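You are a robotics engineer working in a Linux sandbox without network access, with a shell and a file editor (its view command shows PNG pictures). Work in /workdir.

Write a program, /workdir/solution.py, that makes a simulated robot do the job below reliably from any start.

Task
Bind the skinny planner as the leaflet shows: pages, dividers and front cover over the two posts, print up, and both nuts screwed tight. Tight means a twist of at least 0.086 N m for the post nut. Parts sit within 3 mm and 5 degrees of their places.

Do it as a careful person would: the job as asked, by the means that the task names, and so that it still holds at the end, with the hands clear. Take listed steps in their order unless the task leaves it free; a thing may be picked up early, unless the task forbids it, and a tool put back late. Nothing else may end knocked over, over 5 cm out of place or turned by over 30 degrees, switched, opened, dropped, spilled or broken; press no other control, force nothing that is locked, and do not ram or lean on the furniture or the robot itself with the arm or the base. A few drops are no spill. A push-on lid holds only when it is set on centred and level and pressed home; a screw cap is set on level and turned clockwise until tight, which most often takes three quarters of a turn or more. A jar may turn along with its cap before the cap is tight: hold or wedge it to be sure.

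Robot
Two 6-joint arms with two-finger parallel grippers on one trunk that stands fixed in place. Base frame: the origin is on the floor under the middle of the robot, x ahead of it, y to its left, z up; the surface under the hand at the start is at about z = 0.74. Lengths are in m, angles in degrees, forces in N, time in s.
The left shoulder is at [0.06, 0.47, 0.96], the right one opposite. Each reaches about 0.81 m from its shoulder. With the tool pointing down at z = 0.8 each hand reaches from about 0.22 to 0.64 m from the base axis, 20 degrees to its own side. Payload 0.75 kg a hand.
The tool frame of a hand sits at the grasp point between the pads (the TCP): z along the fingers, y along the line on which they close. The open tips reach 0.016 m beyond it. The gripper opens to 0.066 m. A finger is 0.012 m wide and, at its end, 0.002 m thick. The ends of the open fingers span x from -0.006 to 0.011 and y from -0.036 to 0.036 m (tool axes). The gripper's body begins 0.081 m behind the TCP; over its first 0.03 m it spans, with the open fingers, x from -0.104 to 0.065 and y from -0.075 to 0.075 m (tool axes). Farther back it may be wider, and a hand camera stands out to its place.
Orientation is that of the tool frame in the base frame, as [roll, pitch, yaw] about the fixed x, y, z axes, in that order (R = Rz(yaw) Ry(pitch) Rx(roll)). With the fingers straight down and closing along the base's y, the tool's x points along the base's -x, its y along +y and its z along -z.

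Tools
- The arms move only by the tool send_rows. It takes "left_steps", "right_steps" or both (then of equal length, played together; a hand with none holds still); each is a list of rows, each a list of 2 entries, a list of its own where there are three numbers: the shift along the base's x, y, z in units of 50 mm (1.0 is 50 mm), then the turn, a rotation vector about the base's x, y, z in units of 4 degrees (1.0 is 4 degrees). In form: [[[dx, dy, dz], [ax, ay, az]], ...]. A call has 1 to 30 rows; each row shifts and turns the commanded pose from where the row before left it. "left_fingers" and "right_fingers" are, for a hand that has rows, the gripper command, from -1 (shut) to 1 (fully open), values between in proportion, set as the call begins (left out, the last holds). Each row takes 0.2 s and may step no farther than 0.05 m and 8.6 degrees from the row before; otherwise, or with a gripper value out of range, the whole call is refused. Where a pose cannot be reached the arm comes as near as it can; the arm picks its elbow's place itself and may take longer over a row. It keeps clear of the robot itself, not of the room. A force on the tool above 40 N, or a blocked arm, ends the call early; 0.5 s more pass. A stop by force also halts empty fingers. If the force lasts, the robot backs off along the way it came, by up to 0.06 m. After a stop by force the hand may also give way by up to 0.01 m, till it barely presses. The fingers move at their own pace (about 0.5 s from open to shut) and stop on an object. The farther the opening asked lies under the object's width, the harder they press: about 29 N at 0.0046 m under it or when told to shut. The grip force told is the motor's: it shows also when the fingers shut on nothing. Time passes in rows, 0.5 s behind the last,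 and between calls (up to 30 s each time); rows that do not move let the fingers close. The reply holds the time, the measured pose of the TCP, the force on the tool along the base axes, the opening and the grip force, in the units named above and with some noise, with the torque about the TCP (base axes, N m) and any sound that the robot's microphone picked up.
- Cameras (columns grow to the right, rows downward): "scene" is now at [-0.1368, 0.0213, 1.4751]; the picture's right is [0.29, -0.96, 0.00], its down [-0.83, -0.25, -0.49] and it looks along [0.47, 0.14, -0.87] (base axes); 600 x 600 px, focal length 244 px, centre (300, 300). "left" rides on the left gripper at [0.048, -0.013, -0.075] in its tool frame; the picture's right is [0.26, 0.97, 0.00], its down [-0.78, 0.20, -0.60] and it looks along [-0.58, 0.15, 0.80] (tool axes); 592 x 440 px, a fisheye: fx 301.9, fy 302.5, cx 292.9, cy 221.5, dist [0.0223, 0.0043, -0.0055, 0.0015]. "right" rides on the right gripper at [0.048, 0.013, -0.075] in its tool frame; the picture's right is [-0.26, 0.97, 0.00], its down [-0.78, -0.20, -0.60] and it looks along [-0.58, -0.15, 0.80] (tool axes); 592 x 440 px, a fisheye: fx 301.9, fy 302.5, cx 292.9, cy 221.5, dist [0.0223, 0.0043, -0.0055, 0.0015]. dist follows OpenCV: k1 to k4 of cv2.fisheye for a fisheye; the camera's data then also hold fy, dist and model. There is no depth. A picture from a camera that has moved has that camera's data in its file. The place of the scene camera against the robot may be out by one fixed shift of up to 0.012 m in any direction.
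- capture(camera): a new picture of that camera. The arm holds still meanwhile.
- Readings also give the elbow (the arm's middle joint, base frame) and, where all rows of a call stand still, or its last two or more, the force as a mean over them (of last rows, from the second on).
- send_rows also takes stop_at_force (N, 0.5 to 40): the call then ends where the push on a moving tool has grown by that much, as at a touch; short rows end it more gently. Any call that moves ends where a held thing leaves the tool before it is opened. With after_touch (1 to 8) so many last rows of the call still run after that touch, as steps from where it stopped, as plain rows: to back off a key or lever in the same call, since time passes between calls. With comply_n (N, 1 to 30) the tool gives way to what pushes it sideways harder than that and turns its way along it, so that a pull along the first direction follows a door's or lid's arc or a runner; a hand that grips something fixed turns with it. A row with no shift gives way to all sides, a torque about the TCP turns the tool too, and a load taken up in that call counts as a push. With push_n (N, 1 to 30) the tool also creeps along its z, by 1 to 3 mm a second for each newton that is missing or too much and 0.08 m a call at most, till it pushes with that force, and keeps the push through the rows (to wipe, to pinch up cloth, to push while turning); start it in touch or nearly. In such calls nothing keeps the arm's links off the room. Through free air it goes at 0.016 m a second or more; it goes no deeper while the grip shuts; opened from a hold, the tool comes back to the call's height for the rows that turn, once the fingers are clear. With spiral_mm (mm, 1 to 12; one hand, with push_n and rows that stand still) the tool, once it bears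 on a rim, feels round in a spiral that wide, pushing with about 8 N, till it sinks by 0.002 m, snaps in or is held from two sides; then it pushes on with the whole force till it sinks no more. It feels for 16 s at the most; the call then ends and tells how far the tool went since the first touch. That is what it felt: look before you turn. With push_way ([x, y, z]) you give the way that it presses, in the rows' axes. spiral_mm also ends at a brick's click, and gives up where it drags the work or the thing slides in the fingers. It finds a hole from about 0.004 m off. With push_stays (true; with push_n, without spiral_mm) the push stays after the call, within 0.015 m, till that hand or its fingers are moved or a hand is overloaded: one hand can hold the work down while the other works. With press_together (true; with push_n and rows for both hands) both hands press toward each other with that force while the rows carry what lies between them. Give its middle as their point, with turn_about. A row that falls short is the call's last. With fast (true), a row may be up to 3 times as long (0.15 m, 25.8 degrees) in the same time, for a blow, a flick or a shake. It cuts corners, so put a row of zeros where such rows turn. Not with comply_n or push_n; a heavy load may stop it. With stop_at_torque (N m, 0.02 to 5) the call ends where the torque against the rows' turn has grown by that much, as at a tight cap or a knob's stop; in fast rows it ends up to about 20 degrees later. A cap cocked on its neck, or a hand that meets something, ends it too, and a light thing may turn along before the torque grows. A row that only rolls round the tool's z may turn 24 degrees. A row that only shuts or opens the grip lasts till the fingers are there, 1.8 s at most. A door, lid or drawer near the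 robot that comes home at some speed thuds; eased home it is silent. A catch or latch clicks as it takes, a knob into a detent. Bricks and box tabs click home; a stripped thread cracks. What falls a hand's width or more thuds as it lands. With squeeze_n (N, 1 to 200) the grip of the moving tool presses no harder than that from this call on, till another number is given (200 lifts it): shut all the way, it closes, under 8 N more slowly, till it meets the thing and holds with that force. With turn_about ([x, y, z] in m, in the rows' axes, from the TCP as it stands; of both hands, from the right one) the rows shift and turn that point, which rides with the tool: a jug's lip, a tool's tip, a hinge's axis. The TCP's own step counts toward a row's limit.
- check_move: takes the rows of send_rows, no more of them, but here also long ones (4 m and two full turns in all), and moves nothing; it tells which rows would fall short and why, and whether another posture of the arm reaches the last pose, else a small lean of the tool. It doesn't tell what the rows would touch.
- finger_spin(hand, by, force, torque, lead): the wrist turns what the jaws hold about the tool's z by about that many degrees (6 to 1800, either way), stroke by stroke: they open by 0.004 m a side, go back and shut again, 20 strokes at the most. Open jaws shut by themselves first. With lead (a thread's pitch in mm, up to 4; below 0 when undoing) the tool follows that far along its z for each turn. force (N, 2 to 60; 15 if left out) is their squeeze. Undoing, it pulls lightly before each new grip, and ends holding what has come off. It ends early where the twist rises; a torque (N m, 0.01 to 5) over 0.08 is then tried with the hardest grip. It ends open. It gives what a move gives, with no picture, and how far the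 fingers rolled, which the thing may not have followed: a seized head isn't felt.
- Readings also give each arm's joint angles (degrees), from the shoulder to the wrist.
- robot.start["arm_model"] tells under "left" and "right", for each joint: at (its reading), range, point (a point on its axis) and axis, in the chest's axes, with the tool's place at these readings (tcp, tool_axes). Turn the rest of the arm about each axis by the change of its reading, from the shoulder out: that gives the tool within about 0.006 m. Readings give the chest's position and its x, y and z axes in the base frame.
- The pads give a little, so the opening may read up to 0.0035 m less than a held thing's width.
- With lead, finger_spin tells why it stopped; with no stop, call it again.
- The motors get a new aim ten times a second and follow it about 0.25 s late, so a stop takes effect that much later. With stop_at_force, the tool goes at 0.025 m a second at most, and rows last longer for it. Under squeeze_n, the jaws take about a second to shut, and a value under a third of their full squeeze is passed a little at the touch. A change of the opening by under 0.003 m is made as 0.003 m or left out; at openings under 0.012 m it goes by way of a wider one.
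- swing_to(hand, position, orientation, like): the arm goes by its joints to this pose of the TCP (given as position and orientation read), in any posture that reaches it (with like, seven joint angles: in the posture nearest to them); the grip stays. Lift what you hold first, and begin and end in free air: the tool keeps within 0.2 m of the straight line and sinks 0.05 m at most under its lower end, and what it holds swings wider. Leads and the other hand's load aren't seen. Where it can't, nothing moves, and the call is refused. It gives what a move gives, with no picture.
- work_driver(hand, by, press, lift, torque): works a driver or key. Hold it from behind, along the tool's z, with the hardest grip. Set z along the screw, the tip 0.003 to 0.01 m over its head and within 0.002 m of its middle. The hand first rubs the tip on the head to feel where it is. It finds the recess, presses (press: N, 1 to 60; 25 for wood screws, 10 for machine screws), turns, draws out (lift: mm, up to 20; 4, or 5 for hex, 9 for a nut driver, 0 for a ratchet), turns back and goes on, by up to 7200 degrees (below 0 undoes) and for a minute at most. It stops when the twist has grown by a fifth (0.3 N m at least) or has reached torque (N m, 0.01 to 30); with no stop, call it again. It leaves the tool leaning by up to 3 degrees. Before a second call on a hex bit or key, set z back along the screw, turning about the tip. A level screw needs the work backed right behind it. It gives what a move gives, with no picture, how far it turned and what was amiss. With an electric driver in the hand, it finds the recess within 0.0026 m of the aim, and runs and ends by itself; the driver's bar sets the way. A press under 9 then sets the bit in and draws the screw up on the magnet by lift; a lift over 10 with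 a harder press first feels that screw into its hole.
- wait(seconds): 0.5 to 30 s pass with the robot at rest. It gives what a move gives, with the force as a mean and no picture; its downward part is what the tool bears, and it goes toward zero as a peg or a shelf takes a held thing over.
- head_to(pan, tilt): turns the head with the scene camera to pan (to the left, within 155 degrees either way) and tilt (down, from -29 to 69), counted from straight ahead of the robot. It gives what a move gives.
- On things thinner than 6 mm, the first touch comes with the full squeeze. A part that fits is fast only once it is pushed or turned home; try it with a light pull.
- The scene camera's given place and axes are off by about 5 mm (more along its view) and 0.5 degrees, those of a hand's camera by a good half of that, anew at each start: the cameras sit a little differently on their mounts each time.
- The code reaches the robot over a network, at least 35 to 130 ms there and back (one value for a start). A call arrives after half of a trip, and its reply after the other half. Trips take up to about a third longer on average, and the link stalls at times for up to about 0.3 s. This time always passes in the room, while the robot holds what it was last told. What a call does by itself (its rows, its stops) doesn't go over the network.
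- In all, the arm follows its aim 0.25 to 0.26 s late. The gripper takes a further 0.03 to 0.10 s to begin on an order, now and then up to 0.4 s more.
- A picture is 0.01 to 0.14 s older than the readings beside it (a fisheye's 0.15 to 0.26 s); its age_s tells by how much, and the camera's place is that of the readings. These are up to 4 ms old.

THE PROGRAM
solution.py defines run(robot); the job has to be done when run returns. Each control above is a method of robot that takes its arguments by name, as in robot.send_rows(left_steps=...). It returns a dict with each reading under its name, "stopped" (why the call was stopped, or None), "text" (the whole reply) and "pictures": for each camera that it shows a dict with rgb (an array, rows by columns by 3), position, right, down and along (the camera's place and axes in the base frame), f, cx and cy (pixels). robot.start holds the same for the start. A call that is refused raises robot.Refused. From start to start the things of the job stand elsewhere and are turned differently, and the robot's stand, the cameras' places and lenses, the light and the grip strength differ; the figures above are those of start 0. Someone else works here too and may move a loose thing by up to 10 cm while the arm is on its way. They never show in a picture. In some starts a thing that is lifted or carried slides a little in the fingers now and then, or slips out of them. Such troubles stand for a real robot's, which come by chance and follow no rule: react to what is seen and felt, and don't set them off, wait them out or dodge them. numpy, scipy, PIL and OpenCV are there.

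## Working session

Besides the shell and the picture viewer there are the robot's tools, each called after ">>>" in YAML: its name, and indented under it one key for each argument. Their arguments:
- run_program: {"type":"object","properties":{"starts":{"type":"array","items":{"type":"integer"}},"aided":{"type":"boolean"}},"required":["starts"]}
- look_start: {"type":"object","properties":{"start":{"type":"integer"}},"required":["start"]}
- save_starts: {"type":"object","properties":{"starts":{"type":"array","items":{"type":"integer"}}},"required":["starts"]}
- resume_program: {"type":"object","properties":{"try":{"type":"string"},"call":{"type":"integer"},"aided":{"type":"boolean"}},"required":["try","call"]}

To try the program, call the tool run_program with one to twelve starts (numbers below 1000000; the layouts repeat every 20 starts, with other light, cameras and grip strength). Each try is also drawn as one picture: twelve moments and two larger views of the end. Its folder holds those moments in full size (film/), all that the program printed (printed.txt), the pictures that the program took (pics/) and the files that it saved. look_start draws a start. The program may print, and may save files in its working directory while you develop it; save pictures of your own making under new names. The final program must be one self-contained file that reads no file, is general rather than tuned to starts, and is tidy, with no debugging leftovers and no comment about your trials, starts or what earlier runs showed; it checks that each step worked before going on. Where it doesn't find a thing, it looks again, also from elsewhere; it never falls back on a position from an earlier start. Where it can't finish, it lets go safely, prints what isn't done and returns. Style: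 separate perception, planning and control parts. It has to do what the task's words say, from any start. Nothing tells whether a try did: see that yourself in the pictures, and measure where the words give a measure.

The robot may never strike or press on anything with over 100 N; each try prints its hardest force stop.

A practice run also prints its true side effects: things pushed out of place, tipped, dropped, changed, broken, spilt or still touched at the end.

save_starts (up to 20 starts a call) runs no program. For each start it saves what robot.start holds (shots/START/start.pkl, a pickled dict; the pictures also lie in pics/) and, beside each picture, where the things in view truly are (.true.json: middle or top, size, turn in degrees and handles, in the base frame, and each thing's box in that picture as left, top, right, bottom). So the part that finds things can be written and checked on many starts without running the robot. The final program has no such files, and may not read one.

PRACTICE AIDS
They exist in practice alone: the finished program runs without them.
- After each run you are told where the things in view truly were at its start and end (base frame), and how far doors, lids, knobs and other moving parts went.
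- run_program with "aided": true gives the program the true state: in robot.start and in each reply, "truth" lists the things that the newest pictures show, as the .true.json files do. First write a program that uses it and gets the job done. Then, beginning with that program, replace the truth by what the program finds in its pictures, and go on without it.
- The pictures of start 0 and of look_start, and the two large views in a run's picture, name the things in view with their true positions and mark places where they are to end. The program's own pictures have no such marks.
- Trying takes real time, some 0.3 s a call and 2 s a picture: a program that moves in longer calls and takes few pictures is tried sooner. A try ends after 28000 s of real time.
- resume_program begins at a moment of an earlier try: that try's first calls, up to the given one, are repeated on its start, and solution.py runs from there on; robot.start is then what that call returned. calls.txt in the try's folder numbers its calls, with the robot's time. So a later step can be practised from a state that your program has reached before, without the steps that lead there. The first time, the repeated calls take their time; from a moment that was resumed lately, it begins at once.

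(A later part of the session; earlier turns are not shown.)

```bash
cd /workdir && cat src/h_arm.py && cat dev/x12.py && cat dev/trace.py
```

```text
# ======================================================================================
# Control: one arm
# ======================================================================================

class Setback(Exception):
    """A step didn't work out as planned."""


def take_picture(robot, camera, gains=1.0):
    return Picture(robot.capture(camera=camera)["pictures"][camera], gains)


class Arm:
    """Moves one hand to true poses and takes pictures with its camera.

    A joint trails its aim by its friction, so each aim leads the wanted angle by that much.
    """
    FRICTION = np.array([0.3, 0.8, 0.55, 0.3, 0.35, 0.45]) * DEG
    RUN_UP = np.array([1.5, 1.5, 1.5, 1.5, -1.5, 1.5]) * DEG
    STIFFNESS = np.array([200.0, 200, 200, 40, 40, 40])
    SHOULDER, WRIST = np.eye(6)[[1, 5]]

    def __init__(self, robot, hand):
        self.robot, self.hand = robot, hand
        start = robot.start
        chest = pose(nearest_rotation(np.array(start["chest axes"]).T), start["chest position"])
        self.chain = Chain(start["arm_model"][hand], chest)
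        self.read(start)
        self.aim = solve_angles(self.chain.forward, pose(DOWN[:3, :3], start[hand + "_position"]), self.angles)[0]
        self.grip(FULL_OPENING)
        self.bias = self.aim - self.angles
        picture = take_picture(robot, hand)
        self.gains = white_balance(picture)
        self.told_mount = inverse(self.chain.forward(self.angles)[0]) @ picture.pose
        self.model = ArmModel(self.chain, self.told_mount)
        self.mounts = []

    @property
    def tool(self):
        return self.model.tool(self.angles)

    def read(self, reply):
        reading = pose(Rotation.from_euler("xyz", reply[self.hand + "_orientation"], degrees=True).as_matrix(),
                       reply[self.hand + "_position"])
        joints = np.radians(reply[self.hand + "_joint angles"])[self.chain.real]
        self.angles = solve_angles(self.chain.forward, reading, joints)[0]
        self.opening = reply[self.hand + "_grip_width"]
        self.reply = reply

    def holds(self, part):
        return abs(self.opening - part.width + 1 * MM) < 3 * MM

    def look(self, learn_mount=False):
        """A picture taken at rest, with the camera's true pose and the fingers masked."""
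        for _ in range(4):
            picture = take_picture(self.robot, self.hand, self.gains)
            reading = picture.pose @ inverse(self.told_mount)
            at_rest = is_near(reading, self.chain.forward(self.angles)[0], 0.35 * MM)
            self.angles = solve_angles(self.chain.forward, reading, self.angles)[0]
            if at_rest:
                break
        mount = fit_mount(picture, reading, self.opening) if learn_mount else None
        if mount is not None:
            self.mounts.append(mount[:3, 3])
            self.model.mount = pose(self.told_mount[:3, :3], np.median(self.mounts, 0))
        picture.pose = self.model.camera(self.angles)
        hide_fingers(picture, self.model.camera_in_tool(), self.opening)
        return picture

    def rows(self, aims):
        poses = [self.chain.forward(aim)[0] for aim in [self.aim, *aims]]
        steps = [difference(to, start) for start, to in zip(poses, poses[1:])]
        rows = [[(step[:3] / (50 * MM)).tolist(), (step[3:] / (4 * DEG)).tolist()] for step in steps]
        return {self.hand + "_steps": rows}

    def short_steps(self, aims):
        """The aims, with more between them where a row would go too far. A mere roll may go farther."""
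        steps = []
        for start, to in zip([self.aim, *aims], aims):
            if np.allclose(to[:5], start[:5], 0, 1e-7):
                rows = abs(to[5] - start[5]) / (23 * DEG)
            else:
                step = difference(self.chain.forward(to)[0], self.chain.forward(start)[0])
                rows = max(np.linalg.norm(step[:3]) / (45 * MM), np.linalg.norm(step[3:]) / (7.5 * DEG))
            steps += list(np.linspace(start, to, int(rows) + 2)[1:])
        return steps

    def send(self, aims, **options):
        """Plays the joint aims, one to a row; tells whether they ran to their end."""
        aims = self.short_steps(aims)
        for first in range(0, len(aims), 30):
            batch = aims[first:first + 30]
            self.read(self.robot.send_rows(**self.rows(batch), **options))
            self.aim = batch[-1]
            if self.reply["stopped"] or "commanded pose is now" in self.reply["text"]:
                self.aim, self.bias = self.angles.copy(), np.zeros(6)
                return False
        return True

    def follow(self, path, rest=0, trust=1.0):
        """Takes the joints along a path. `trust` is how far the aim is then corrected by the readings."""
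        lead = np.clip(self.aim - self.bias - self.angles, -self.FRICTION, self.FRICTION)
        aims = []
        for start, to in zip([self.angles, *path], path):
            lead = np.clip(lead + 4 * (to - start), -self.FRICTION, self.FRICTION)
            aims.append(to + lead + self.bias)
        if not self.send(aims + aims[-1:] * rest):
            raise Setback(f"the {self.hand} arm fell short ({self.reply['stopped'] or 'out of reach'})")
        self.bias = self.bias + trust * (path[-1] - self.angles)

    def angles_for(self, goal):
        angles = self.model.reach(goal)
        if angles is None:
            raise Setback(f"the {self.hand} arm can't reach {np.round(goal[:3, 3], 3)}")
        return angles

    def move(self, *goals, pace=30 * MM, rest=0, trust=1.0):
        """Goes in straight lines through the goals, by at most `pace` a row."""
        path = [self.angles]
        for goal in goals:
            path += straight_path(self.model, path[-1], self.angles_for(goal), pace)
        self.follow(path[1:], rest, trust)

    def accepts(self, *goals):
        """Whether the robot would let the hand go through the goals."""
        path = [self.angles]
        for goal in goals:
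            line = straight_path(self.model, path[-1], self.angles_for(goal), 50 * MM)
            path += line[::-(len(line) // (30 // len(goals)) + 1)][::-1]
        reply = self.robot.check_move(**self.rows([angles + self.bias for angles in path[1:]]))
        return "every row is in reach" in reply["text"]

    def rise(self, rest=0):
        """Goes straight up to the height for travelling."""
        if lifted(self.tool)[2, 3] > self.tool[2, 3] + 8 * MM:
            above = solve_angles(self.model.forward, lifted(self.tool), self.angles)[0]
            self.follow(straight_path(self.model, self.angles, above, 10 * MM), rest)

    def travel(self, tool):
        """Goes to the pose above the given one and comes to rest there."""
        self.rise()
        self.move(lifted(tool), rest=3)

    def run_up(self, angles, trust):
        """Comes to the angles from above with all joints moving, which lands them most alike."""
        shares = (1, 1, 0.5, 0.25, 0.12, 0.05, 0)
        self.follow([angles - share * self.RUN_UP for share in shares], 3, trust)

    def settle(self, angles, is_there):
        """Runs up to the angles till the hand is there, or till it seems to rest on something."""
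        bias = self.bias
        for trust in [0.6] + [0.4] * 11:
            self.run_up(angles, trust)
            if self.model.levers(angles) @ (self.bias - bias) < -6 * MM:
                self.bias = bias
                return
            if is_there():
                return

    def set_on(self, goal, points):
        """Brings points of the load (in the tool frame) through where the goal has them, to 3 mm deeper.

        The last stretch is made by the shoulder alone, so that no other joint can slip.
        """
        angles = self.angles_for(goal)
        upward = self.SHOULDER / self.model.forward(angles)[1][2, 1]

        def height():
            return (self.tool - goal)[2, 3]

        def is_there():
            arrival = self.model.tool(self.angles - height() * upward)
            misses = np.linalg.norm((carry(arrival, points) - carry(goal, points))[:, :2], axis=1)
            return misses.max() < 0.5 * MM and height() > 2.7 * MM

        self.move(shift(z=22 * MM) @ goal)
        self.run_up(angles + 9 * MM * upward, 1.0)
        self.settle(angles + 5 * MM * upward, is_there)
        way = (height() + 3 * MM) * upward
        self.follow([self.angles - share * way for share in np.linspace(0.2, 1, 5)], 2, 0.0)

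    def relax(self):
        """Takes the lead out of the aim, so that no joint is left on the verge of slipping."""
        self.send([self.angles + self.bias])

    def wiggle(self):
        """Rolls the wrist to and fro, so that a load that is pressed on a chamfer slips down it."""
        self.send([self.aim + roll * DEG * self.WRIST for roll in (-20, -40, -40, -20, 0, 20, 30, 20, 0, 0, 0)])

    def roll(self, angle):
        self.send([self.aim + angle * self.WRIST] * 2)

    def press(self, force):
        """Lets the soft joints press the tool down with a force, of which their friction takes a part."""
        give = force * self.chain.forward(self.angles)[1][2] / self.STIFFNESS
        self.send([self.angles + self.bias - give] * 3)

    def fingers(self, opening):
        return {self.hand + "_fingers": float(np.clip(2 * opening / FULL_OPENING - 1, -1, 1))}

    def grip(self, opening, **options):
        self.send([self.aim] * 3, **self.fingers(opening), **options)
# B-mode experiment without a wedge
_CAP_T=2000; _CAP_S=9
_X={}
_rd=Binder.run_down
def _run_down(b,post):
    if post==0 and 'free' not in _X:
        _X['free']=1; _log('MODE free')
        b.face_nut(post,RUN_DOWN); b.turn_nut(post,replace(RUN_DOWN,angle=22*DEG,step=11*DEG,press=0))
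    if post not in _X: _rd(b,post)
Binder.run_down=_run_down
def _tighten(b,post):
    left=b.bench.thread_left
    V=int(abs(b.robot.start['left_position'][0])*1e4)%2
    X=_X.setdefault(post,{'press':10 if (V+post)%2 else 15,'n':0,'todo':[.09,.12,.15,.3]+([.3]*3+[.12]+[.3]*3+[.12]+[.3]*3+[.12,.15] if post else [])})
    _log('MODE B')
    def go(t):
        yaw=yaw_of(b.bench.planner)
        b.face_nut(post,TIGHTEN)
        if wrapped(yaw-yaw_of(b.bench.planner))>8*DEG and X['n']: X['press']=min(X['press']+4,27)
        X['n']+=1
        return b.turn_nut(post,replace(TIGHTEN,torque=t,press=X['press']))
    while left[post]>-20*DEG and X['n']<7: go(.09)
    while X['todo']: go(X['todo'].pop(0))
    b.face_nut(post,TIGHTEN)
Binder.tighten=_tighten
import pickle as _pickle, time as _time, traceback as _tb
cv2.setNumThreads(1)
np.set_printoptions(precision=1,suppress=True,linewidth=220)
class _Abort(BaseException): pass
_CAP_T,_CAP_S=1500,7
_S={'setbacks':0,'t':0.,'pic':0,'depth':0,'call':0,'truth':[]}
_out=None
def _log(*a):
    _out.write('%6.1f c%-4d p%-3d '%(_S['t'],_S['call'],_S['pic'])+'  '*_S['depth']+' '.join(str(x) for x in a)+'\n'); _out.flush()
def _sh(x):
    if isinstance(x,np.ndarray) and x.shape==(4,4):
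        if x[2,2]<0: return 'T'+_sh(x@DOWN)
        return '<%.1f %.1f %.1f|%.1f %.1f %.1f>'%(*(x[:3,3]*1e3),*Rotation.from_matrix(x[:3,:3]).as_euler('xyz',degrees=True))
    if isinstance(x,Part): return x.name
    if isinstance(x,Arm): return x.hand
    if isinstance(x,Fit): return 'fit %.2f %s'%(x.support,_sh(x.place))
    if isinstance(x,Leg): return 'leg %.1f %s hold%s %s->%s %s'%(x.cost,x.arm.hand,_sh(x.hold),_sh(x.start),_sh(x.end),'last' if x.onward is None else 'relay')
    if isinstance(x,Stroke): return '.'
    if isinstance(x,(list,tuple)) and len(x)>6: return '[%d]'%len(x)
    if isinstance(x,(list,tuple)): return '['+', '.join(_sh(y) for y in x)+']'
    if isinstance(x,(float,np.floating)): return '%.4g'%x
    if isinstance(x,(Picture,Binder,np.ndarray,Landmark)) or callable(x): return '.'
    return str(x)
def _wrap(owner,name,enter=False,extra=None,quiet=False):
    f=owner[name] if isinstance(owner,dict) else getattr(owner,name)
    def g(*a,**k):
        args=' '.join(s for s in map(_sh,a) if s!='.')
        if enter: _log('>',name,args)
        _S['depth']+=enter; t=_time.process_time()
        try: r=f(*a,**k)
        except Exception as e: _S['depth']-=enter; _log('!',name,type(e).__name__,e); raise
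        _S['depth']-=enter; t=_time.process_time()-t
        if quiet and not r: return r
        if not enter or r is not None or extra: _log('=',name,'' if enter else args,'->',_sh(r),extra(*a) if extra else '','(%.0fs cpu)'%t if t>2 and not enter else '')
        return r
    if isinstance(owner,dict): owner[name]=g
    else: setattr(owner,name,g)
def _st(b,*a):
    A=b.arm; r=A.reply
    return 'tool%s w%.1f F%s'%(_sh(A.tool),A.opening*1e3,r[A.hand+'_wrist_force'])+(' grip'+_sh(b.load.grip) if b.load else '')
for _n in ('sight_sheet','sight_held','sight_posts','sight_nuts','spot_sheets','spot_nuts','spot_tray','sight_stack'): _wrap(globals(),_n)
for _n in ('bind_sheet','fit_nut','survey','find','thread_sheet','set_nut','has_nut','run_down','put_down','press_home','overview'): _wrap(Binder,_n,True)
_wrap(Binder,'calibrate',True,lambda b,p:'err %s mount %s miss %.2f'%(b.arm.model.errors[:12]/DEG,b.arm.model.errors[12:15]*1e3,b.arm.model.worst_miss(b.arm.model.landmarks[-1])*1e3))
for _n in ('pick','look_with_load','lower_and_let_go'): _wrap(Binder,_n,False,_st)
for _n in ('choose_leg',): _wrap(Binder,_n)
_wrap(Binder,'note_if_bound',quiet=True)
_fn=Binder.face_nut
def _face_nut(b,post,stroke):
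    _S['all']=True
    try: _fn(b,post,stroke)
    finally: _S['all']=False
    _log('= face_nut nut in tool',(inverse(b.arm.tool)@b.nut_place(post))[:3,3]*1e3,'z %.1f'%(b.arm.tool[2,3]*1e3),'planner',_sh(b.bench.planner))
Binder.face_nut=_face_nut
_tn=Binder.turn_nut
def _turn_nut(b,post,stroke):
    A=b.arm; send=A.send; left=b.bench.thread_left[post]; o=[]
    def spy(aims,**k):
        if 'stop_at_torque' in k: o.append('z%.1f w%.1f F%s T%.2f'%(A.tool[2,3]*1e3,A.opening*1e3,A.reply[A.hand+'_wrist_force'],A.reply[A.hand+'_wrist_torque'][2]))
        r=send(aims,**k)
        if 'stop_at_torque' in k: o.append('-> z%.1f w%.1f F%s T%.2f'%(A.tool[2,3]*1e3,A.opening*1e3,A.reply[A.hand+'_wrist_force'],A.reply[A.hand+'_wrist_torque'][2]))
        return r
    A.send=spy; r='ERR'
    try: r=_tn(b,post,stroke); return r
    finally:
        del A.send
        _log('= turn_nut %d/%d t%.3f p%d %s left %d'%((left-b.bench.thread_left[post])/DEG,stroke.angle/DEG+.01,stroke.torque,stroke.press,{True:'STOP',False:'free'}.get(r,r),b.bench.thread_left[post]/DEG),' '.join(o).replace(', ',' '))
Binder.turn_nut=_turn_nut
_wrap(globals(),'sight_round_post')
_wrap(Arm,'wiggle',False,lambda A:'z%.1f'%(A.tool[2,3]*1e3))
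_wrap(Arm,'set_on',False,lambda A,goal,p:'err %s'%(difference(A.tool,goal)*[1e3,1e3,1e3,57,57,57]))
_print=print
def print(*a):
    if a and str(a[0]).startswith('Setback'): _S['setbacks']+=1
    _log('PRINT',*a); _print(*a)
def _truth(T):
    out=[]
    for t in T:
        n=t['name']
        if not any(w in n for w in ('cover','block','divider','nut','tray','leaflet')): continue
        same=[u for u in _S['truth'] if u['name']==n]
        u=min(same,key=lambda u:np.linalg.norm(np.subtract(u['centre'],t['centre']))) if same else None
        d=np.linalg.norm(np.subtract(u['centre'],t['centre'])) if u else 9
        if u is None or (n=='post nut' and len(same)<2 and d>.1): _S['truth'].append(dict(t)); new=True
        else:
            new=d>.0025 or abs((u['yaw']-t['yaw']+180)%360-180)>2 or abs(u['tilt']-t['tilt'])>2 or (_S.get('all') and (n=='back cover' or (n=='post nut' and t['centre'][2]>.765)))
            if new: u.update(t)
        if new: out.append('%s(%d,%d,%d|%d,t%d)'%(''.join(w[:4] for w in n.split()[:2]),*np.round(np.array(t['centre'])*1e3),t['yaw']+90,t['tilt']))
    if out: _log('TRUE',' '.join(out))
class Recorder:
    def __init__(s,robot):
        s._r=robot; s.start=robot.start; s.Refused=robot.Refused; s._f=open('log.pkl','wb'); s._put('start',{},robot.start)
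    def _put(s,name,k,r):
        if isinstance(r,dict) and name!='start' and r.get('pictures'):
            r=dict(r,pictures={c:{k_:v for k_,v in p.items() if k_!='rgb'} for c,p in r['pictures'].items()})
        _pickle.dump((name,k,r),s._f); s._f.flush()
    def __getattr__(s,name):
        def call(**k):
            _S['call']+=1
            if _S['t']>_CAP_T or _S['setbacks']>_CAP_S: raise _Abort('cap')
            try: r=getattr(s._r,name)(**k)
            except s.Refused as e: s._put(name,k,'Refused '+str(e)); _log('REFUSED',name,e); raise
            s._put(name,k,r); _S['t']=r.get('time',_S['t']); _S['pic']+=name=='capture'
            if name=='capture': _truth(r.get('truth',[]))
            odd=[l for l in r['text'].split('\n') if not l.startswith(('left','right','chest','head','time','truth','taken','every row','stops so far'))]
            if odd and 'torque grew' not in odd[0]: _log('NOTE',name,' / '.join(odd)[:260])
            return r
        return call
_run=run
def run(robot):
    global _out
    _out=open('trace.txt','w')
    try: _run(Recorder(robot))
    except _Abort: _log('ABORTED by dev cap'); print('ABORTED by dev cap')
    except Exception: _log(_tb.format_exc()); raise
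    _log('end cpu %.0f'%_time.process_time())
```

```bash
cd /workdir && cat src/a_head.py src/g_plan.py src/i_find.py
```

```text
"""Binds the skinny planner: six sheets over the two posts of the back cover, then two nuts.

Lengths are in metres and angles in radians unless a name or comment says otherwise.
A pose is a 4 x 4 matrix. A sheet's frame lies in the middle of its printed face, with x
towards its heading, y towards its holes and z out of the print.
"""
from dataclasses import dataclass, field, replace
from functools import cached_property
from itertools import product

import cv2
import numpy as np
from scipy.optimize import linprog
from scipy.spatial.transform import Rotation

MM = 1e-3
DEG = np.pi / 180


# ======================================================================================
# Geometry
# ======================================================================================

def pose(rotation=np.eye(3), position=(0, 0, 0)):
    matrix = np.eye(4)
    matrix[:3, :3] = rotation
    matrix[:3, 3] = position
    return matrix


def turn(vector):
    return Rotation.from_rotvec(vector).as_matrix()


def shift(x=0.0, y=0.0, z=0.0):
    return pose(position=(x, y, z))


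def flat_pose(x, y, z, yaw):
    return pose(turn([0, 0, yaw]), (x, y, z))


def tipped(about_x=0.0, about_y=0.0):
    return pose(turn([about_x, about_y, 0]))


ENDS = (np.eye(4), flat_pose(0, 0, 0, np.pi))


def at_height(matrix, z):
    return shift(z=z - matrix[2, 3]) @ matrix


def inverse(matrix):
    return pose(matrix[:3, :3].T, -matrix[:3, :3].T @ matrix[:3, 3])


def carry(matrix, points):
    return np.asarray(points) @ matrix[:3, :3].T + matrix[:3, 3]


def nudge(vector):
    """The pose for a small shift and turn, given as six numbers."""
    return pose(turn(vector[3:6]), vector[:3])


def as_vector(matrix):
    return np.r_[matrix[:3, 3], Rotation.from_matrix(matrix[:3, :3]).as_rotvec()]


def difference(to, start):
    """Shift and turn from one pose to another, in the axes that both are given in."""
    return as_vector(pose(to[:3, :3] @ start[:3, :3].T, to[:3, 3] - start[:3, 3]))


def nearest_rotation(matrix):
    u, _, vt = np.linalg.svd(matrix)
    return u @ vt


def yaw_of(matrix):
    return np.arctan2(matrix[1, 0], matrix[0, 0])


def tilt_of(matrix):
    return np.arccos(np.clip(matrix[2, 2], -1, 1))


def levelled(matrix, z=None):
    return flat_pose(matrix[0, 3], matrix[1, 3], matrix[2, 3] if z is None else z, yaw_of(matrix))


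def is_near(one, other, distance, angle=np.pi):
    step = difference(one, other)
    return np.linalg.norm(step[:3]) < distance and np.linalg.norm(step[3:]) <= angle


def apart(one, other):
    """The distance between two poses as seen from above."""
    return np.linalg.norm((one - other)[:2, 3])


def wrapped(angle):
    return (angle + np.pi) % (2 * np.pi) - np.pi


def unit(vectors):
    return vectors / np.maximum(np.linalg.norm(vectors, axis=-1, keepdims=True), 1e-12)


def jacobian(function, at, steps):
    value = function(at)
    columns = [(function(at + step) - value) / size for step, size in zip(np.diag(steps), steps)]
    return value, np.array(columns).T


# ======================================================================================
# Planning: what lies where, and the ways to move it
# ======================================================================================

class Bench:
    """What is known to be on the table: loose parts, trays, and the planner, by its top sheet's pose."""

    def __init__(self):
        self.places = {part: [] for part in [*LEAFLET_ORDER, NUT]}
        self.trays = []
        self.planner = None
        self.bound = [BACK_COVER]
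        self.thread_left = {}
        self.turned_nut = None

    @property
    def top(self):
        return self.bound[-1]

    @property
    def stack_z(self):
        return TABLE_Z + sum(part.thickness for part in self.bound)

    def usual_height(self, part):
        if part is self.top:
            return self.stack_z
        return (TRAY_FLOOR_Z if part is NUT else RAIL_Z) + part.thickness

    def bind(self, part, place):
        self.bound.append(part)
        self.places[part] = []
        self.planner = levelled(place, self.stack_z)

    def note_planner(self, place):
        """Notes the planner's pose. What it has turned along with a nut is still left of that nut's thread."""
        if self.turned_nut is not None:
            self.thread_left[self.turned_nut] += wrapped(yaw_of(self.planner) - yaw_of(place))
        self.planner, self.turned_nut = levelled(place, self.stack_z), None

    def note_tray(self, tray):
        self.trays = [other for other in self.trays if apart(other, tray) > 0.2] + [tray]

    def posts(self):
        return [at_height(self.planner @ shift(*post), POST_TOP_Z) for post in POSTS]

    def is_at_post(self, nut):
        """Whether what looks like a loose nut is more likely a post, or the nut on it."""
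        return any(apart(nut, end) < (25 if post in self.thread_left else 10) * MM
                   for post, end in enumerate(self.posts()))

    def hangs_on_posts(self, part, place):
        """Whether a sheet is in line with the planner and lower than if it lay on the posts' ends."""
        holes = carry(place, POSTS - [0, 0, part.thickness])
        return is_near(levelled(place, self.stack_z), self.planner, 4 * MM, 4 * DEG) and holes[:, 2].max() < POST_TOP_Z - 1 * MM

    def is_on_sheet(self, points):
        """Whether any of the points lies over a loose sheet."""
        return any((np.abs(carry(inverse(sheet), points)[:, :2]) < [70 * MM, 32 * MM]).all(1).any()
                   for part in LEAFLET_ORDER for sheet in self.places[part])

    def solids(self):
        """Everything on the table as boxes: the pose of the top face, its length and its width."""
        for tray, (x, y, length, width, z) in product(self.trays, TRAY_BOXES):
            yield at_height(tray @ shift(x * MM, y * MM), z), length * MM, width * MM
        for part, places in self.places.items():
            for place in places:
                yield place, part.length, part.width
        yield self.planner, self.top.length, self.top.width
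        for post in self.posts():
            yield post, 2 * HOLE_RADIUS, 2 * HOLE_RADIUS

    def ground(self, points, margin=0.0):
        """The height of the highest thing within `margin` of each point."""
        heights = np.full(len(points), TABLE_Z)
        for face, length, width in self.solids():
            tops = face[2, 3] - (points[:, :2] - face[:2, 3]) @ face[:2, 2] / face[2, 2]
            local = (np.c_[points[:, :2], tops] - face[:3, 3]) @ face[:3, :2]
            inside = (np.abs(local) < np.array([length, width]) / 2 + margin).all(1)
            heights[inside] = np.maximum(heights, tops)[inside]
        return heights

    def headroom(self, tool, part):
        """How far the fingertips stay above the ground while they close on a part or leave it."""
        tips = [carry(tool, finger_ends(opening)) for opening in np.linspace(part.width, opening_for(part), 3)]
        return (np.tile(tips[0][:, 2], 3) - self.ground(np.vstack(tips), 3 * MM)).min()

    def bears(self, tool, opening):
        """Whether the ground would stop the fingertips before the tool got there."""
        tips = carry(tool, finger_ends(opening))
        return (tips[:, 2] < self.ground(tips)).any()

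    def landing(self, part, place):
        """A level pose on the highest thing under the part."""
        points = NUT.underside(place) if part is NUT else carry(place, part.footprint)
        return levelled(place, self.ground(points).max() + part.thickness)

    def resting_pose(self, part, place):
        """How the part would lie if it were put down there; None where it wouldn't lie still and clear."""
        place = levelled(place)
        points = NUT.underside(place) if part is NUT else carry(place, part.footprint)
        for others, clearance in ((self.places[NUT], 25 * MM), ([self.planner], 80 * MM)):
            if any(np.linalg.norm(points[:, :2] - other[:2, 3], axis=1).min() < clearance for other in others):
                return None
        if self.is_on_sheet(points[np.abs(carry(inverse(place), points)[:, 0]) < 8 * MM]):
            return None
        heights = self.ground(points)
        if part is NUT:
            is_flat = self.ground(points, 13 * MM).max() - heights.min() < 1 * MM
            return at_height(place, heights.max() + NUT.thickness) if is_flat else None
        terms = np.c_[np.ones(len(points)), part.footprint[:, :2]]
        planes = np.array([linprog([1, x * MM, y * MM], -terms, -heights, bounds=(None, None)).x
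                           for x, y in ((8, 0), (-8, 8), (-8, -8))])
        z, slope_x, slope_y = planes.mean(0)
        if np.ptp(terms @ planes.T, axis=1).max() > 1.5 * MM or np.hypot(slope_x, slope_y) > 0.22:
            return None
        return at_height(place, z) @ tipped(slope_y, -slope_x) @ shift(z=part.thickness)

    def relay_spots(self, part):
        """Places where a part can wait for its next grip: a nut between the arms, a sheet at the trays."""
        if part is NUT:
            spots = [shift(x * MM, y * MM) for x, y in product(range(245, 400, 30), range(-120, 121, 30))]
            spots.sort(key=lambda spot: np.hypot(spot[0, 3], abs(spot[1, 3]) + 0.55))
        else:
            along = [(-72, 74), (-72, 86), (-110, 175), (-70, 175), (-30, 175)]
            across = [(-90, 100), (-90, 114), (15, 43), (-185, 100)]
            spots = [flat_pose(x * MM, side * y * MM, 0, yaw) for places, yaw in ((along, 0), (across, np.pi / 2))
                     for (x, y), side in product(places, (1, -1))]
            spots = [tray @ spot @ end for tray, spot, end in product(self.trays, TRAY_SLOTS + spots, ENDS)]
        spots = [self.resting_pose(part, spot) for spot in spots]
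        return [spot for spot in spots if spot is not None][:12 if part is NUT else None]


TRAVEL_Z = 0.816
NEAREST_FINGER_X = 0.212
LEANS = np.arange(-30, 31, 7.5) * DEG
RELAY_COST = 2.5


def lifted(tool):
    """The pose above, at which the hand and its load pass over everything."""
    return at_height(tool, max(tool[2, 3], TRAVEL_Z + 40 * MM * np.sin(tilt_of(tool @ DOWN))))


def opening_for(part):
    return min(part.width + 36 * MM, FULL_OPENING)


def full_depth(part):
    """How far the fingertips should reach below a part's top."""
    return (8 if part in (NUT, LEAFLET_ORDER[-1]) else 10) * MM


def grip_at(part, hold, depth):
    """The tool's pose in the part's frame."""
    middle = part.thickness / 2
    return shift(z=-middle) @ hold @ shift(z=TIP_DEPTH + middle - depth) @ DOWN


def free_depth(bench, part, place, hold):
    """The depth of grip that the ground round the part leaves room for."""
    headroom = bench.headroom(place @ grip_at(part, hold, full_depth(part)), part)
    return full_depth(part) + min(0, headroom - (1.5 if part is NUT else 0.5) * MM)


def holds(part, leans):
    """The ways to hold a part, each with its cost: upright and by the middle is best."""
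    slides, ends = ([1.5], [np.eye(4)]) if part is NUT else ((0, -20, 20, -36, 36), ENDS)
    return [(abs(lean) / (10 * DEG) + abs(slide) / 10, shift(slide * MM) @ end @ tipped(0, lean))
            for lean, slide, end in product(leans, slides, ends)]


def stances(part, place):
    """The poses that a part at this place may be taken to have: a nut is round."""
    if part is not NUT:
        return [place]
    return [flat_pose(*place[:3, 3], yaw) for yaw in np.arange(0, 360, 30) * DEG]


def strain(model, tool):
    """How awkward a low pose of the tool and the pose above it are; infinite if they won't do."""
    too_near = carry(tool, finger_ends(FULL_OPENING))[:, 0].min() < NEAREST_FINGER_X
    leans_out = carry(tool, HAND_BODY)[:, 0].max() > tool[0, 3] + 135 * MM
    low = None if too_near or leans_out else model.reach(tool)
    high = None if low is None else model.reach(lifted(tool))
    if high is None or abs(high[5] - low[5]) > np.pi:
        return np.inf
    leeway = min(model.leeway(low), model.leeway(high)) / DEG
    return max(0, 10 / leeway - 1) + 0.1 * abs(low[5]) if leeway > 2 else np.inf


@dataclass
class Leg:
    """One arm's way of taking a part from one place to another."""
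    cost: float
    arm: object
    hold: np.ndarray
    start: np.ndarray
    end: np.ndarray
    onward: "Leg" = None


def plan_legs(bench, arm, part, place, ends, leans, enough):
    """The cheapest few ways for an arm to take the part from its place to one of the ends."""
    legs = []
    for cost, hold in sorted(holds(part, leans), key=lambda option: option[0]):
        if len(legs) >= enough and cost > legs[enough - 1].cost:
            break
        grip = grip_at(part, hold, full_depth(part))
        starts = [(strain(arm.model, start @ grip), start) for start in stances(part, place)]
        starts = [(effort, start) for effort, start in starts if effort < np.inf]
        if not starts:
            continue
        end_effort, end = min(((strain(arm.model, end @ grip), end) for end in ends), key=lambda pair: pair[0])
        for effort, start in starts if end_effort < np.inf else []:
            depth = free_depth(bench, part, start, hold)
            if depth > 0:
                shallowness = (full_depth(part) - depth) / (2 * MM)
                legs.append(Leg(cost + effort + end_effort + shallowness, arm, hold, start, end))
        legs.sort(key=lambda leg: leg.cost)
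    return legs[:enough]


def plan_route(bench, builder, arms, part, place, goal, visited):
    """Yields first legs of the part's way to its goal, best first: straight there or by a new relay."""
    def last_legs(start, enough):
        return plan_legs(bench, builder, part, start, [goal], [0] if part is NUT else LEANS, enough)

    legs = last_legs(place, 4)
    yield from (leg for leg in legs if leg.cost < RELAY_COST)
    legs = [leg for leg in legs if leg.cost >= RELAY_COST]
    for spot in bench.relay_spots(part):
        if all(apart(spot, other) > 30 * MM for other in [place, *visited]):
            for onward, arm in product(last_legs(spot, 1), arms):
                for leg in plan_legs(bench, arm, part, place, stances(part, spot), LEANS, 3 if part is NUT else 1):
                    legs.append(replace(leg, cost=leg.cost + RELAY_COST + onward.cost, onward=onward))
    yield from sorted(legs, key=lambda leg: leg.cost)


def nut_goal(model, post):
    """The nut's pose on top of a post, turned so that the wrist has a whole stroke before it."""
    for yaw in (0, np.pi):
        place = flat_pose(*post[:2, 3], POST_TOP_Z + NUT.thickness, yaw)
        angles = model.reach(place @ DOWN)
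        if angles is not None:
            return place @ flat_pose(0, 0, 0, 133 * DEG - angles[5])
    return place


@dataclass
class Stroke:
    """One turn of the wrist with a nut: how far, in what steps, to what twist (N m) and under what press (N).

    The press keeps the planner from turning along. It goes through the nut, or through the
    fingertips where they bear on the cover, which leaves the whole grip for the twist.
    """
    angle: float
    step: float
    torque: float
    press: float
    bears_on_cover: bool = False


CATCH_THREAD = Stroke(270 * DEG, 22.5 * DEG, 0.06, 10)
RUN_DOWN = Stroke(270 * DEG, 22.5 * DEG, 0.06, 8)
TIGHTEN = Stroke(30 * DEG, 3 * DEG, 0.09, 14, bears_on_cover=True)
STROKE_DEPTH = 6 * MM
STROKE_GRIP = grip_at(NUT, shift(1.5 * MM), STROKE_DEPTH)
STROKE_LEEWAY = (2.2 * MM, 3 * MM, 2 * MM)


def stroke_stance(model, planner, post, stroke):
    """A seated nut's pose, turned as a stroke begins. Fingertips find the cover on either side along its spine."""
    end = planner @ shift(*POSTS[post])
    if not stroke.bears_on_cover:
        return at_height(nut_goal(model, end), NUT_SEAT_Z)
    places = [at_height(end @ flat_pose(0, 0, 0, yaw * DEG + stroke.angle / 2), NUT_SEAT_Z) for yaw in (90, -90)]
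    return min(places, key=lambda place: strain(model, place @ STROKE_GRIP))
# ======================================================================================
# Control: finding things with both arms
# ======================================================================================

class Crew:
    """The two arms, of which one works while the other is parked, and what they have seen."""
    OVERVIEW_Z = 1.02
    SWEEP = [shift(x, y) for x, y in product((0.34, 0.46), (0.25, 0.0, 0.5, -0.25, 0.7))]
    CALIBRATION_VIEWS = [(0, 0, 0.84, 0), (0.02, 0.03, 0.816, 70), (0.02, -0.03, 0.816, -70), (0.03, 0, 0.816, 0)]

    def __init__(self, robot):
        self.robot = robot
        self.arms = [Arm(robot, hand) for hand in ("left", "right")]
        self.scene_gains = white_balance(Picture(robot.start["pictures"]["scene"]))
        self.at_work = list(self.arms)
        self.arm = None
        self.bench = Bench()
        self.lost_at = {}

    def park(self, but=None):
        for arm in [arm for arm in self.at_work if arm is not but]:
            arm.travel(flat_pose(0.27, 0.85 * arm.chain.shoulder[1, 3], 0.97, 0) @ DOWN)
            self.at_work.remove(arm)

    def use(self, arm):
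        self.park(but=arm)
        self.arm, self.at_work = arm, [arm]
        return arm

    def look_from(self, view, arm=None):
        """A picture with the tool at a pose, by the nearer arm if none is given; None if it's out of reach."""
        arm = arm or min(self.arms, key=lambda arm: apart(view, arm.chain.shoulder))
        if strain(arm.model, view) == np.inf or not self.use(arm).accepts(lifted(arm.tool), view):
            return None
        arm.travel(view)
        return arm.look(learn_mount=not arm.model.landmarks)

    def overview(self, centre):
        return self.look_from(flat_pose(max(centre[0, 3] - 0.085, 0.26), centre[1, 3], self.OVERVIEW_Z, 0) @ DOWN)

    def spot(self, picture, part, area):
        """Places where a picture from afar seems to show the part, other than those known."""
        bench = self.bench
        if part is not NUT:
            return spot_sheets(picture, part, bench.usual_height(part), area, PLAUSIBLE, part is not bench.top)
        return [place for place in spot_nuts(picture, bench.usual_height(NUT), area)
                if not bench.is_at_post(place) and all(apart(place, other) > 20 * MM for other in bench.places[NUT])]

    def note_tray(self, picture, guesses):
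        """Notes a tray near one of the guesses, and tells whether the picture shows one."""
        tray = spot_tray(picture, guesses)
        if tray is not None:
            self.bench.note_tray(tray)
        return tray is not None

    def survey(self, centre):
        """Notes the sheets that lie round a place, their tray and the nut in it."""
        picture, bench, area = self.overview(centre), self.bench, area_round(centre, 0.24)
        if picture is None:
            return
        for part in LEAFLET_ORDER:
            if not bench.places[part] and part not in bench.bound:
                bench.places[part] = spot_sheets(picture, part, bench.usual_height(part), area, SURE)[:1]
        sheets = [place for part in LEAFLET_ORDER for place in bench.places[part] if apart(place, centre) < 0.2]
        if self.note_tray(picture, [sheet @ inverse(slot) for sheet, slot in product([centre, *sheets], TRAY_SLOTS)]):
            bench.places[NUT] += [place for place in self.spot(picture, NUT, area)
                                  if bench.ground(place[None, :3, 3], 3 * MM)[0] == TRAY_FLOOR_Z][:1]

    def learn_from(self, picture, fit, z):
        """Lets the arm learn from a sheet that lies level at a known height; gives the sheet's pose."""
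        arm = self.arm
        if not arm.model.landmarks or tilt_of(fit.place) > 1.5 * DEG or abs(fit.place[2, 3] - z) > 3 * MM:
            return fit.place
        landmark = Landmark(levelled(fit.place, z), z)
        arm.model.learn(landmark, arm.angles, fit)
        picture.pose = arm.model.camera(arm.angles)
        return landmark.place

    def measure(self, picture, part, guess):
        """The pose of a part near the guess in a close picture; or None."""
        bench = self.bench
        if part is not NUT:
            fit = sight_sheet(picture, part, guess)
            if fit is None or part is bench.top and (fit.support < SURE or bench.is_on_sheet(fit.place[None, :3, 3])):
                return None
            return self.learn_from(picture, fit, bench.usual_height(part))
        for place in sight_nuts(picture, guess, 0.11):
            if not bench.is_at_post(place):
                z = bench.ground(place[None, :3, 3])[0] + NUT.thickness
                return seen_at_height(picture, place, z) if place[2, 3] < z + 5 * MM else place
        return None

    def inspect(self, part, guess):
        picture = self.look_from(flat_pose(max(guess[0, 3] + 0.01, 0.25), guess[1, 3], 0.84, 0) @ DOWN)
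        return None if picture is None else self.measure(picture, part, guess)

    def look_round(self, part, centre):
        """Yields the places of a part that an overview hints at and a close look bears out."""
        picture = self.overview(centre)
        if picture is None:
            return
        for known in [tray for tray in self.bench.trays if apart(tray, centre) < 0.17]:
            self.note_tray(picture, [known @ flat_pose(0, 0, 0, yaw * DEG) for yaw in (0, -5, 5, -10, 10)])
        for guess in self.spot(picture, part, area_round(centre, 0.2))[:2]:
            place = self.inspect(part, guess)
            if place is not None:
                yield place

    def hunt(self, part):
        """Yields the places of a part that may be anywhere, beginning with the head camera's hints."""
        self.park()
        scene = take_picture(self.robot, "scene", self.scene_gains)
        for centre in self.spot(scene, part, WORK_AREA)[:2] + self.SWEEP:
            yield from self.look_round(part, centre)

    def whereabouts(self, part):
        """Yields places of a loose part: near where it was lost, where it was seen, then anywhere."""
        if part in self.lost_at:
            yield from self.look_round(part, self.lost_at.pop(part))
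        known = self.bench.places[part]
        while known:
            place = known.pop(0)
            yield place
            yield from self.look_round(part, place)
        yield from self.hunt(part)

    def find(self, part):
        for place in self.hunt(part):
            return levelled(place, self.bench.usual_height(part))
        raise Setback(f"the {part.name} can't be found")

    def calibrate(self, part):
        """Finds a sheet and learns the errors of the arm next to it from several views; gives its pose."""
        place = self.find(part)
        arm, landmark = self.arm, Landmark(place, place[2, 3])
        for x, y, z, yaw in self.CALIBRATION_VIEWS:
            view = at_height(shift(x, y) @ flat_pose(*landmark.place[:3, 3], yaw * DEG), z) @ DOWN
            if strain(arm.model, view) < np.inf and arm.accepts(view):
                arm.travel(view)
                fit = sight_sheet(arm.look(learn_mount=True), part, landmark.place)
                if fit is not None:
                    arm.model.learn(landmark, arm.angles, fit)
        if len(landmark.sightings) < 2 or arm.model.worst_miss(landmark) > 1.5 * MM:
            arm.model.forget(landmark)
            raise Setback(f"the views of the {part.name} don't agree")
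        return landmark.place
```

```bash
cd /workdir && cat src/e_sight.py && cat dev/sw.py dev/tv.sh dev/calls.py; ls runs | tail -15
```

```text
WORK_AREA = (0.12, 0.62, -0.45, 0.85)
FARTHEST_X = 0.56
SHEET_SPREAD = [5 * MM] * 3 + [2 * DEG] * 3
SHEET_REACHES = (12, 8, 5, 3, 2, 2)
SURE, PLAUSIBLE = 0.8, 0.55


def area_round(place, reach):
    x, y = place[:2, 3]
    return x - reach, x + reach, y - reach, y + reach


def seen_at_height(picture, place, z):
    """The pose slid along its line of sight to the height z."""
    sight = (place - picture.pose)[:3, 3]
    return shift(*sight * (z - place[2, 3]) / sight[2]) @ place


def white_balance(picture):
    """The gains for red, green and blue that give the table its own hue in a view from afar."""
    image, shown = top_view(picture, TABLE_Z, WORK_AREA, 5 * MM)
    colours, table = image[shown], np.array(TABLE_COLOUR, float)
    for width in (0.5, 0.3, 0.15, 0.1, 0.1):
        distances = np.linalg.norm((contrast_features(colours) - contrast_features(table)) * [0.4, 1, 1], axis=1)
        table = np.average(colours, 0, np.exp(-0.5 * (distances / width) ** 2) + 1e-9)
    gains = TABLE_COLOUR / table
    return np.clip(gains / gains.mean(), 0.75, 1.3)


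def colour_misses(picture, colour):
    """How far a seen colour is from each sheet's own, under the exposure and glare that suit it best."""
    exposures, glares = np.array(list(product(np.geomspace(0.4, 2.5, 40), (0, 20, 40)))).T
    own = np.array([sheet.colour for sheet in LEAFLET_ORDER])[:, None]
    shades = contrast_features(np.minimum((own + glares[:, None]) * exposures[:, None], picture.ceiling))
    misses = np.linalg.norm(shades - contrast_features(colour), axis=2)
    return np.hypot(misses, 0.2 * np.log(exposures)).min(1)


def has_colour(picture, part, place):
    """Whether both halves of a plain sheet are about as near its colour as to another sheet's."""
    for side in (-1, 1) if part.is_plain else ():
        grid = [(x, side * y, 0) for x, y in product(range(-52, 53, 4), (10, 16, 22))]
        pixels = picture.pixels_of(carry(place, np.array([grid]) * MM))
        colours = picture.sample(pixels)[picture.shows(pixels)]
        if len(colours) > 10:
            darker = colours[colours.sum(1) <= np.percentile(colours.sum(1), 70)]
            misses = colour_misses(picture, np.median(darker, 0))
            if misses[LEAFLET_ORDER.index(part)] > 1.3 * misses.min():
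                return False
    return True


def both_ends(*places):
    return [place @ end for place, end in product(places, ENDS)]


def sheet_candidates(picture, part, z, area, pitch, count):
    """Likely level poses of a sheet, best first; each may be turned end for end."""
    yaws = np.arange(0, 180 if part.is_plain else 360, 10) * DEG
    places = search(picture, part, z, area, pitch, yaws, 12)
    return [place for place in places if has_colour(picture, part, place)][:count]


def fit_lying(picture, part, place, spread, reaches):
    """Fits a sheet either way round. A poor fit may have caught some of the edges alone, so it's slid about."""
    fit = best_fit(picture, part.edges, both_ends(place), spread, reaches)
    across = [] if part.is_plain else [shift(y=y * MM) for y in (-14, 14, 40)]
    for slides in (across, [shift(x * MM) for x in range(-27, 28, 9)]):
        if slides and fit.support < SURE:
            slid = best_fit(picture, part.edges, both_ends(*[fit.place @ slide for slide in slides]), spread, reaches)
            fit = max(fit, slid, key=lambda fit: fit.support)
    return fit


def could_lie(part, place):
    """Whether a sheet's lowest corner is somewhere between the table and the posts' ends."""
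    return TABLE_Z - 10 * MM < part.underside(place)[:, 2].min() < POST_TOP_Z + 10 * MM


def fit_leaning(picture, part, place, reaches):
    """Fits a sheet that looks as if it lay about there, but may lean and lie higher or lower."""
    leans = [tipped(x * DEG, y * DEG) for x, y in product((-34, -17, 0, 17, 34), (-12, 0, 12))]
    starts = [seen_at_height(picture, place, z) @ lean for lean, z in product(leans, (0.746, 0.758, 0.770, 0.782))]
    for survivors in (6, 1):
        fits = [fit_edges(picture, part.edges, start, [6 * MM] * 3 + [8 * DEG] * 3, reaches) for start in starts]
        fits = sorted(fits, key=lambda fit: (not could_lie(part, fit.place), -fit.support))[:survivors]
        starts = both_ends(*[fit.place @ shift(x * MM) for fit in fits for x in (-8, 0, 8)])
    return fits[0]


def spot_sheets(picture, part, z, area, enough, may_lean=False):
    """Where a picture taken from afar shows the sheet, likeliest first."""
    spread, reaches = [8 * MM, 8 * MM, 5 * MM, 1 * DEG, 1 * DEG, 5 * DEG], (5, 3, 2, 2)
    candidates = sheet_candidates(picture, part, z, area, 3 * MM, 4)
    fits = [fit_lying(picture, part, place, spread, reaches) for place in candidates]
    if may_lean and all(fit.support < SURE for fit in fits):
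        fits += [fit_leaning(picture, part, place, reaches) for place in candidates[:2]]
    places = []
    for fit in sorted(fits, key=lambda fit: -fit.support):
        place = levelled(seen_at_height(picture, fit.place, z))
        if fit.support > enough and place[0, 3] < FARTHEST_X and all(apart(place, p) > 20 * MM for p in places):
            places.append(place)
    return places


def sight_sheet(picture, part, guess):
    """Measures a sheet that lies near the guess in a close picture, level or leaning; or None."""
    def measured(place):
        return fit_lying(picture, part, place, SHEET_SPREAD, SHEET_REACHES)

    def attempts():
        yield measured(guess)
        candidates = sheet_candidates(picture, part, guess[2, 3], area_round(guess, 0.17), 2.5 * MM, 3)
        yield from map(measured, candidates)
        leaning = (fit_leaning(picture, part, place, SHEET_REACHES) for place in candidates[:2])
        yield from (fit for fit in leaning if fit.support > SURE)

    fits = []
    for fit in attempts():
        if fit.support > PLAUSIBLE and could_lie(part, fit.place) and has_colour(picture, part, fit.place):
            fits.append(fit)
            if fit.support > SURE:
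                break
    return measured(max(fits, key=lambda fit: fit.support).place) if fits else None


def fit_level(picture, edges, places):
    """Fits something that is known to lie level and at the height of the places."""
    spread = [3 * MM, 3 * MM, 0.5 * MM, 0.3 * DEG, 0.3 * DEG, 3 * DEG]
    starts = [shift(x * MM, y * MM) @ place for place in places for x, y in product((0, -2, 2, -4, 4), repeat=2)]
    return best_fit(picture, edges, starts, spread, (4, 3, 2, 2))


def sight_stack(picture, top, known):
    """Measures the top sheet of the planner, which may have been slid since it was known; or None."""
    fit = fit_level(picture, top.edges, [known])
    if fit.support < SURE:
        spread = [6 * MM, 6 * MM, 0.7 * MM, 0.4 * DEG, 0.4 * DEG, 4 * DEG]
        for place in [known, *sheet_candidates(picture, top, known[2, 3], area_round(known, 0.17), 2.5 * MM, 4)]:
            place = levelled(fit_lying(picture, top, place, spread, SHEET_REACHES).place, known[2, 3])
            moved = fit_level(picture, top.edges, [place])
            is_likely = moved.support > SURE or is_near(place, known, 30 * MM, 20 * DEG)
            is_end_for_end = is_near(place @ ENDS[1], known, 8 * MM, 8 * DEG)
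            if is_likely and not is_end_for_end and moved.support > fit.support + 0.1:
                fit = moved
    return fit if fit.support > PLAUSIBLE else None


def sight_round_post(picture, top, known, post):
    """Measures the planner from close by a post, about which it may have swung; or None."""
    edges = top.edges[np.linalg.norm(top.edges[:, POINT] - post, axis=1) < 60 * MM]
    swings = [known @ shift(*post) @ flat_pose(0, 0, 0, yaw * DEG) @ shift(*-post) for yaw in (0, -5, -10, 5, -20)]
    for places in (swings[:1], swings[1:]):
        fit = fit_level(picture, edges, places)
        if fit.support > SURE:
            return fit
    return None


def sight_held(picture, part, guess):
    """Measures a part in the fingers, where it may have slid since it was at the guess; or None."""
    if part is NUT:
        slides = [shift(z=z * MM) for z in (-2, -4, -6)]
        spread, reaches, enough = [1 * MM, 1 * MM, 0.5 * MM, 1e-3, 1e-3, 1e-4], (6, 4, 3, 2, 2), 0.3
    else:
        leans = [tipped(x * DEG, y * DEG) for x, y in ((0, 0), (0, -7), (0, 7), (-9, 0), (9, 0))]
        slides = [shift(x * MM, 0, z * MM) @ lean for x, z, lean in product((-7, 0, 7), (0, -6), leans)]
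        spread, reaches, enough = [3 * MM] * 3 + [3 * DEG] * 3, SHEET_REACHES, PLAUSIBLE
    fit = fit_edges(picture, part.edges, guess, spread, reaches)
    if fit.support < SURE:
        slid = best_fit(picture, part.edges, [guess @ slide for slide in slides], spread, reaches)
        fit = slid if slid.support > fit.support + 0.05 else fit
    return fit if fit.support > enough else None


def sight_posts(picture, top, posts):
    """Measures posts that stand in the holes of the top sheet; the fit is level with their ends."""
    eye = carry(inverse(top), picture.pose[:3, 3])
    edges = np.vstack([post_edges(post, eye) for post in posts])
    starts = [top @ shift(x * MM, y * MM) for x, y in ((0, 0), (0.6, 0), (-0.6, 0), (0, 0.6), (0, -0.6))]
    spread = [1 * MM, 1 * MM, 0.05 * MM, 1e-4, 1e-4, 1 * DEG if len(posts) > 1 else 1e-4]
    return best_fit(picture, edges, starts, spread, (3, 2, 2))


def nut_candidates(picture, z, area, pitch, count, sides):
    """Level poses of spots that are yellower than what lies round them, best first.

    Of twelve sides, the given number with the least contrast count.
    """
    image, shown = top_view(picture, z, area, pitch)
    image = np.maximum(image, 0) + 10
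    brass = np.log(image[..., 0] / image[..., 2])
    x, y = np.meshgrid(*[np.arange(-int(15 * MM / pitch), int(15 * MM / pitch) + 1) * pitch / MM] * 2)
    radius, sector = np.hypot(x, y), np.floor(np.arctan2(y, x) / (30 * DEG)) % 12
    contrasts = []
    for k in range(12):
        ring, outside = ((sector == k) & (low < radius) & (radius < high) for low, high in ((2.5, 6.5), (10, 15)))
        contrasts.append(under(brass, (ring / ring.sum() - outside / outside.sum()).astype(np.float32)))
    scores = np.sort(contrasts, 0)[:sides].mean(0) * cv2.erode(shown.astype(np.uint8), (radius < 5).astype(np.uint8))
    return [flat_pose(x, y, z, 0) for row, column, x, y in peaks(scores, area, pitch, 15 * MM, count)
            if scores[row, column] > 0.25]


def spot_nuts(picture, z, area):
    """Where a picture taken from afar shows nuts, likeliest first."""
    return [place for place in nut_candidates(picture, z, area, 1.2 * MM, 6, 2) if place[0, 3] < FARTHEST_X]


def sight_nuts(picture, guess, reach):
    """Measures the upright nuts within `reach` of the guess in a close picture, nearest first."""
    edges, z = np.vstack([NUT.edges, NUT_BORE]), guess[2, 3]
    fits = [best_fit(picture, edges, [seen_at_height(picture, place, z + rise * MM) for rise in (0, -7, 7)],
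                     [3 * MM] * 3 + [1e-3, 1e-3, 1e-4], (6, 4, 3, 2, 2))
            for place in nut_candidates(picture, z, area_round(guess, reach + 15 * MM), 0.6 * MM, 5, 6)]
    places = [flat_pose(*fit.place[:3, 3], yaw_of(guess)) for fit in fits if fit.support > PLAUSIBLE]
    return sorted(places, key=lambda place: apart(place, guess))


def shows_nut(picture, place):
    """Whether the top face of a nut at this place would have the colour or the glint of brass."""
    pixels = picture.pixels_of(carry(place, [circle_edges(0, 0, 5, count=24)[:, POINT]]))
    red, _, blue = np.maximum(picture.sample(pixels)[picture.shows(pixels)], 0).T
    brass = np.maximum(np.log((red + 10) / (blue + 10)), (red - 130) / 100)
    return len(brass) > 6 and np.percentile(brass, 30) > 0.7


def sight_nut_face(picture, guess):
    """The pose of a nut's top face that is close to the guess; the guess where the picture doesn't tell."""
    starts = [guess @ shift(x * MM, y * MM) for x, y in ((0, 0), (1, 0), (-1, 0), (0, 1), (0, -1))]
    fit = best_fit(picture, NUT_FACE, starts, [1 * MM] * 3 + [1e-4] * 3, (4, 3, 2, 2))
    return seen_at_height(picture, fit.place, guess[2, 3]) if fit.support > 0.5 else guess


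def spot_tray(picture, guesses):
    """The pose of a tray that lies near one of the guesses; or None. It's slid about till all sides fit."""
    spread, reaches = [5 * MM, 5 * MM, 1 * MM, 0.3 * DEG, 0.3 * DEG, 3 * DEG], (8, 5, 3, 2)
    fit = best_fit(picture, TRAY_EDGES, [at_height(guess, TRAY_RIM_Z) for guess in guesses], spread, reaches)
    for x, y in ((0, 1), (1, 0), (0, 1)):
        slid = [levelled(fit.place @ shift(x * way, y * way), TRAY_RIM_Z) for way in np.arange(-56, 57, 7) * MM]
        fit = best_fit(picture, TRAY_EDGES, slid, spread, reaches)
    return levelled(fit.place, TRAY_RIM_Z) if fit.support > 0.7 else None
import sys; sys.path.insert(0,'dev')
from cum import *
def P(b,post):
    a=np.radians(b[2]); return np.array(b[:2])+np.array([[np.cos(a),-np.sin(a)],[np.sin(a),np.cos(a)]])@[(-36,36)[post],18.3]
for run in sys.argv[1:]:
    for post,s in strokes(run).items():
        R=[r for r in s['rows'] if r['ang']>30 and r['b0'] and r['b1']]
        print(run[9:],post,'y%d'%R[0]['b0'][2],' '.join('%d(%d,%d)F%d'%((r['b1'][2]-r['b0'][2]+180)%360-180,*np.round(P(r['b1'],post)-P(r['b0'],post)),r['F']) for r in R))
#!/bin/bash
# tv.sh RUN from to : compact trace view
sed -n "${2:-1},${3:-9999}p" /workdir/runs/$1/trace.txt | sed -e 's/ F\[[^]]*\]//; s/ c[0-9]* */ /; s/|0\.0 0\.0 /|/g; s/|-0\.0 -*0\.0 /|/g; s/|0\.0 -0\.0 /|/g; s/ -> None//; s/  */ /g; s/hold<0.0 0.0 0.0|0.0>/hold0/' | cut -c1-${4:-200}
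"""calls.py RUN from to : readings of calls"""
exec(open('/workdir/dev/load.py').read())
L=readlog(sys.argv[1])
for i in range(int(sys.argv[2]),int(sys.argv[3])+1):
    n,k,r=L[i]
    if n!='send_rows' or isinstance(r,str): print(i,n,r if isinstance(r,str) else ''); continue
    h='left' if 'left_steps' in k else 'right'; st=np.array(k[h+'_steps'])
    print(i,'t%.1f'%r['time'],h[0],len(st),'cmd',np.round(st[:,0].sum(0)*50,1),'%.1f'%(st[:,1,2].sum()*4),'pos',np.round(np.array(r[h+'_position'])*1e3,1),r[h+'_orientation'],'F',r[h+'_wrist_force'],'w%.1f'%(r[h+'_grip_width']*1e3),r['stopped'] or '')
021_start318
021_start6
021_start8
022_start200
022_start202
022_start203
022_start205
022_start210
022_start214
022_start217
022_start219
022_start301
022_start318
022_start7
022_start9
```

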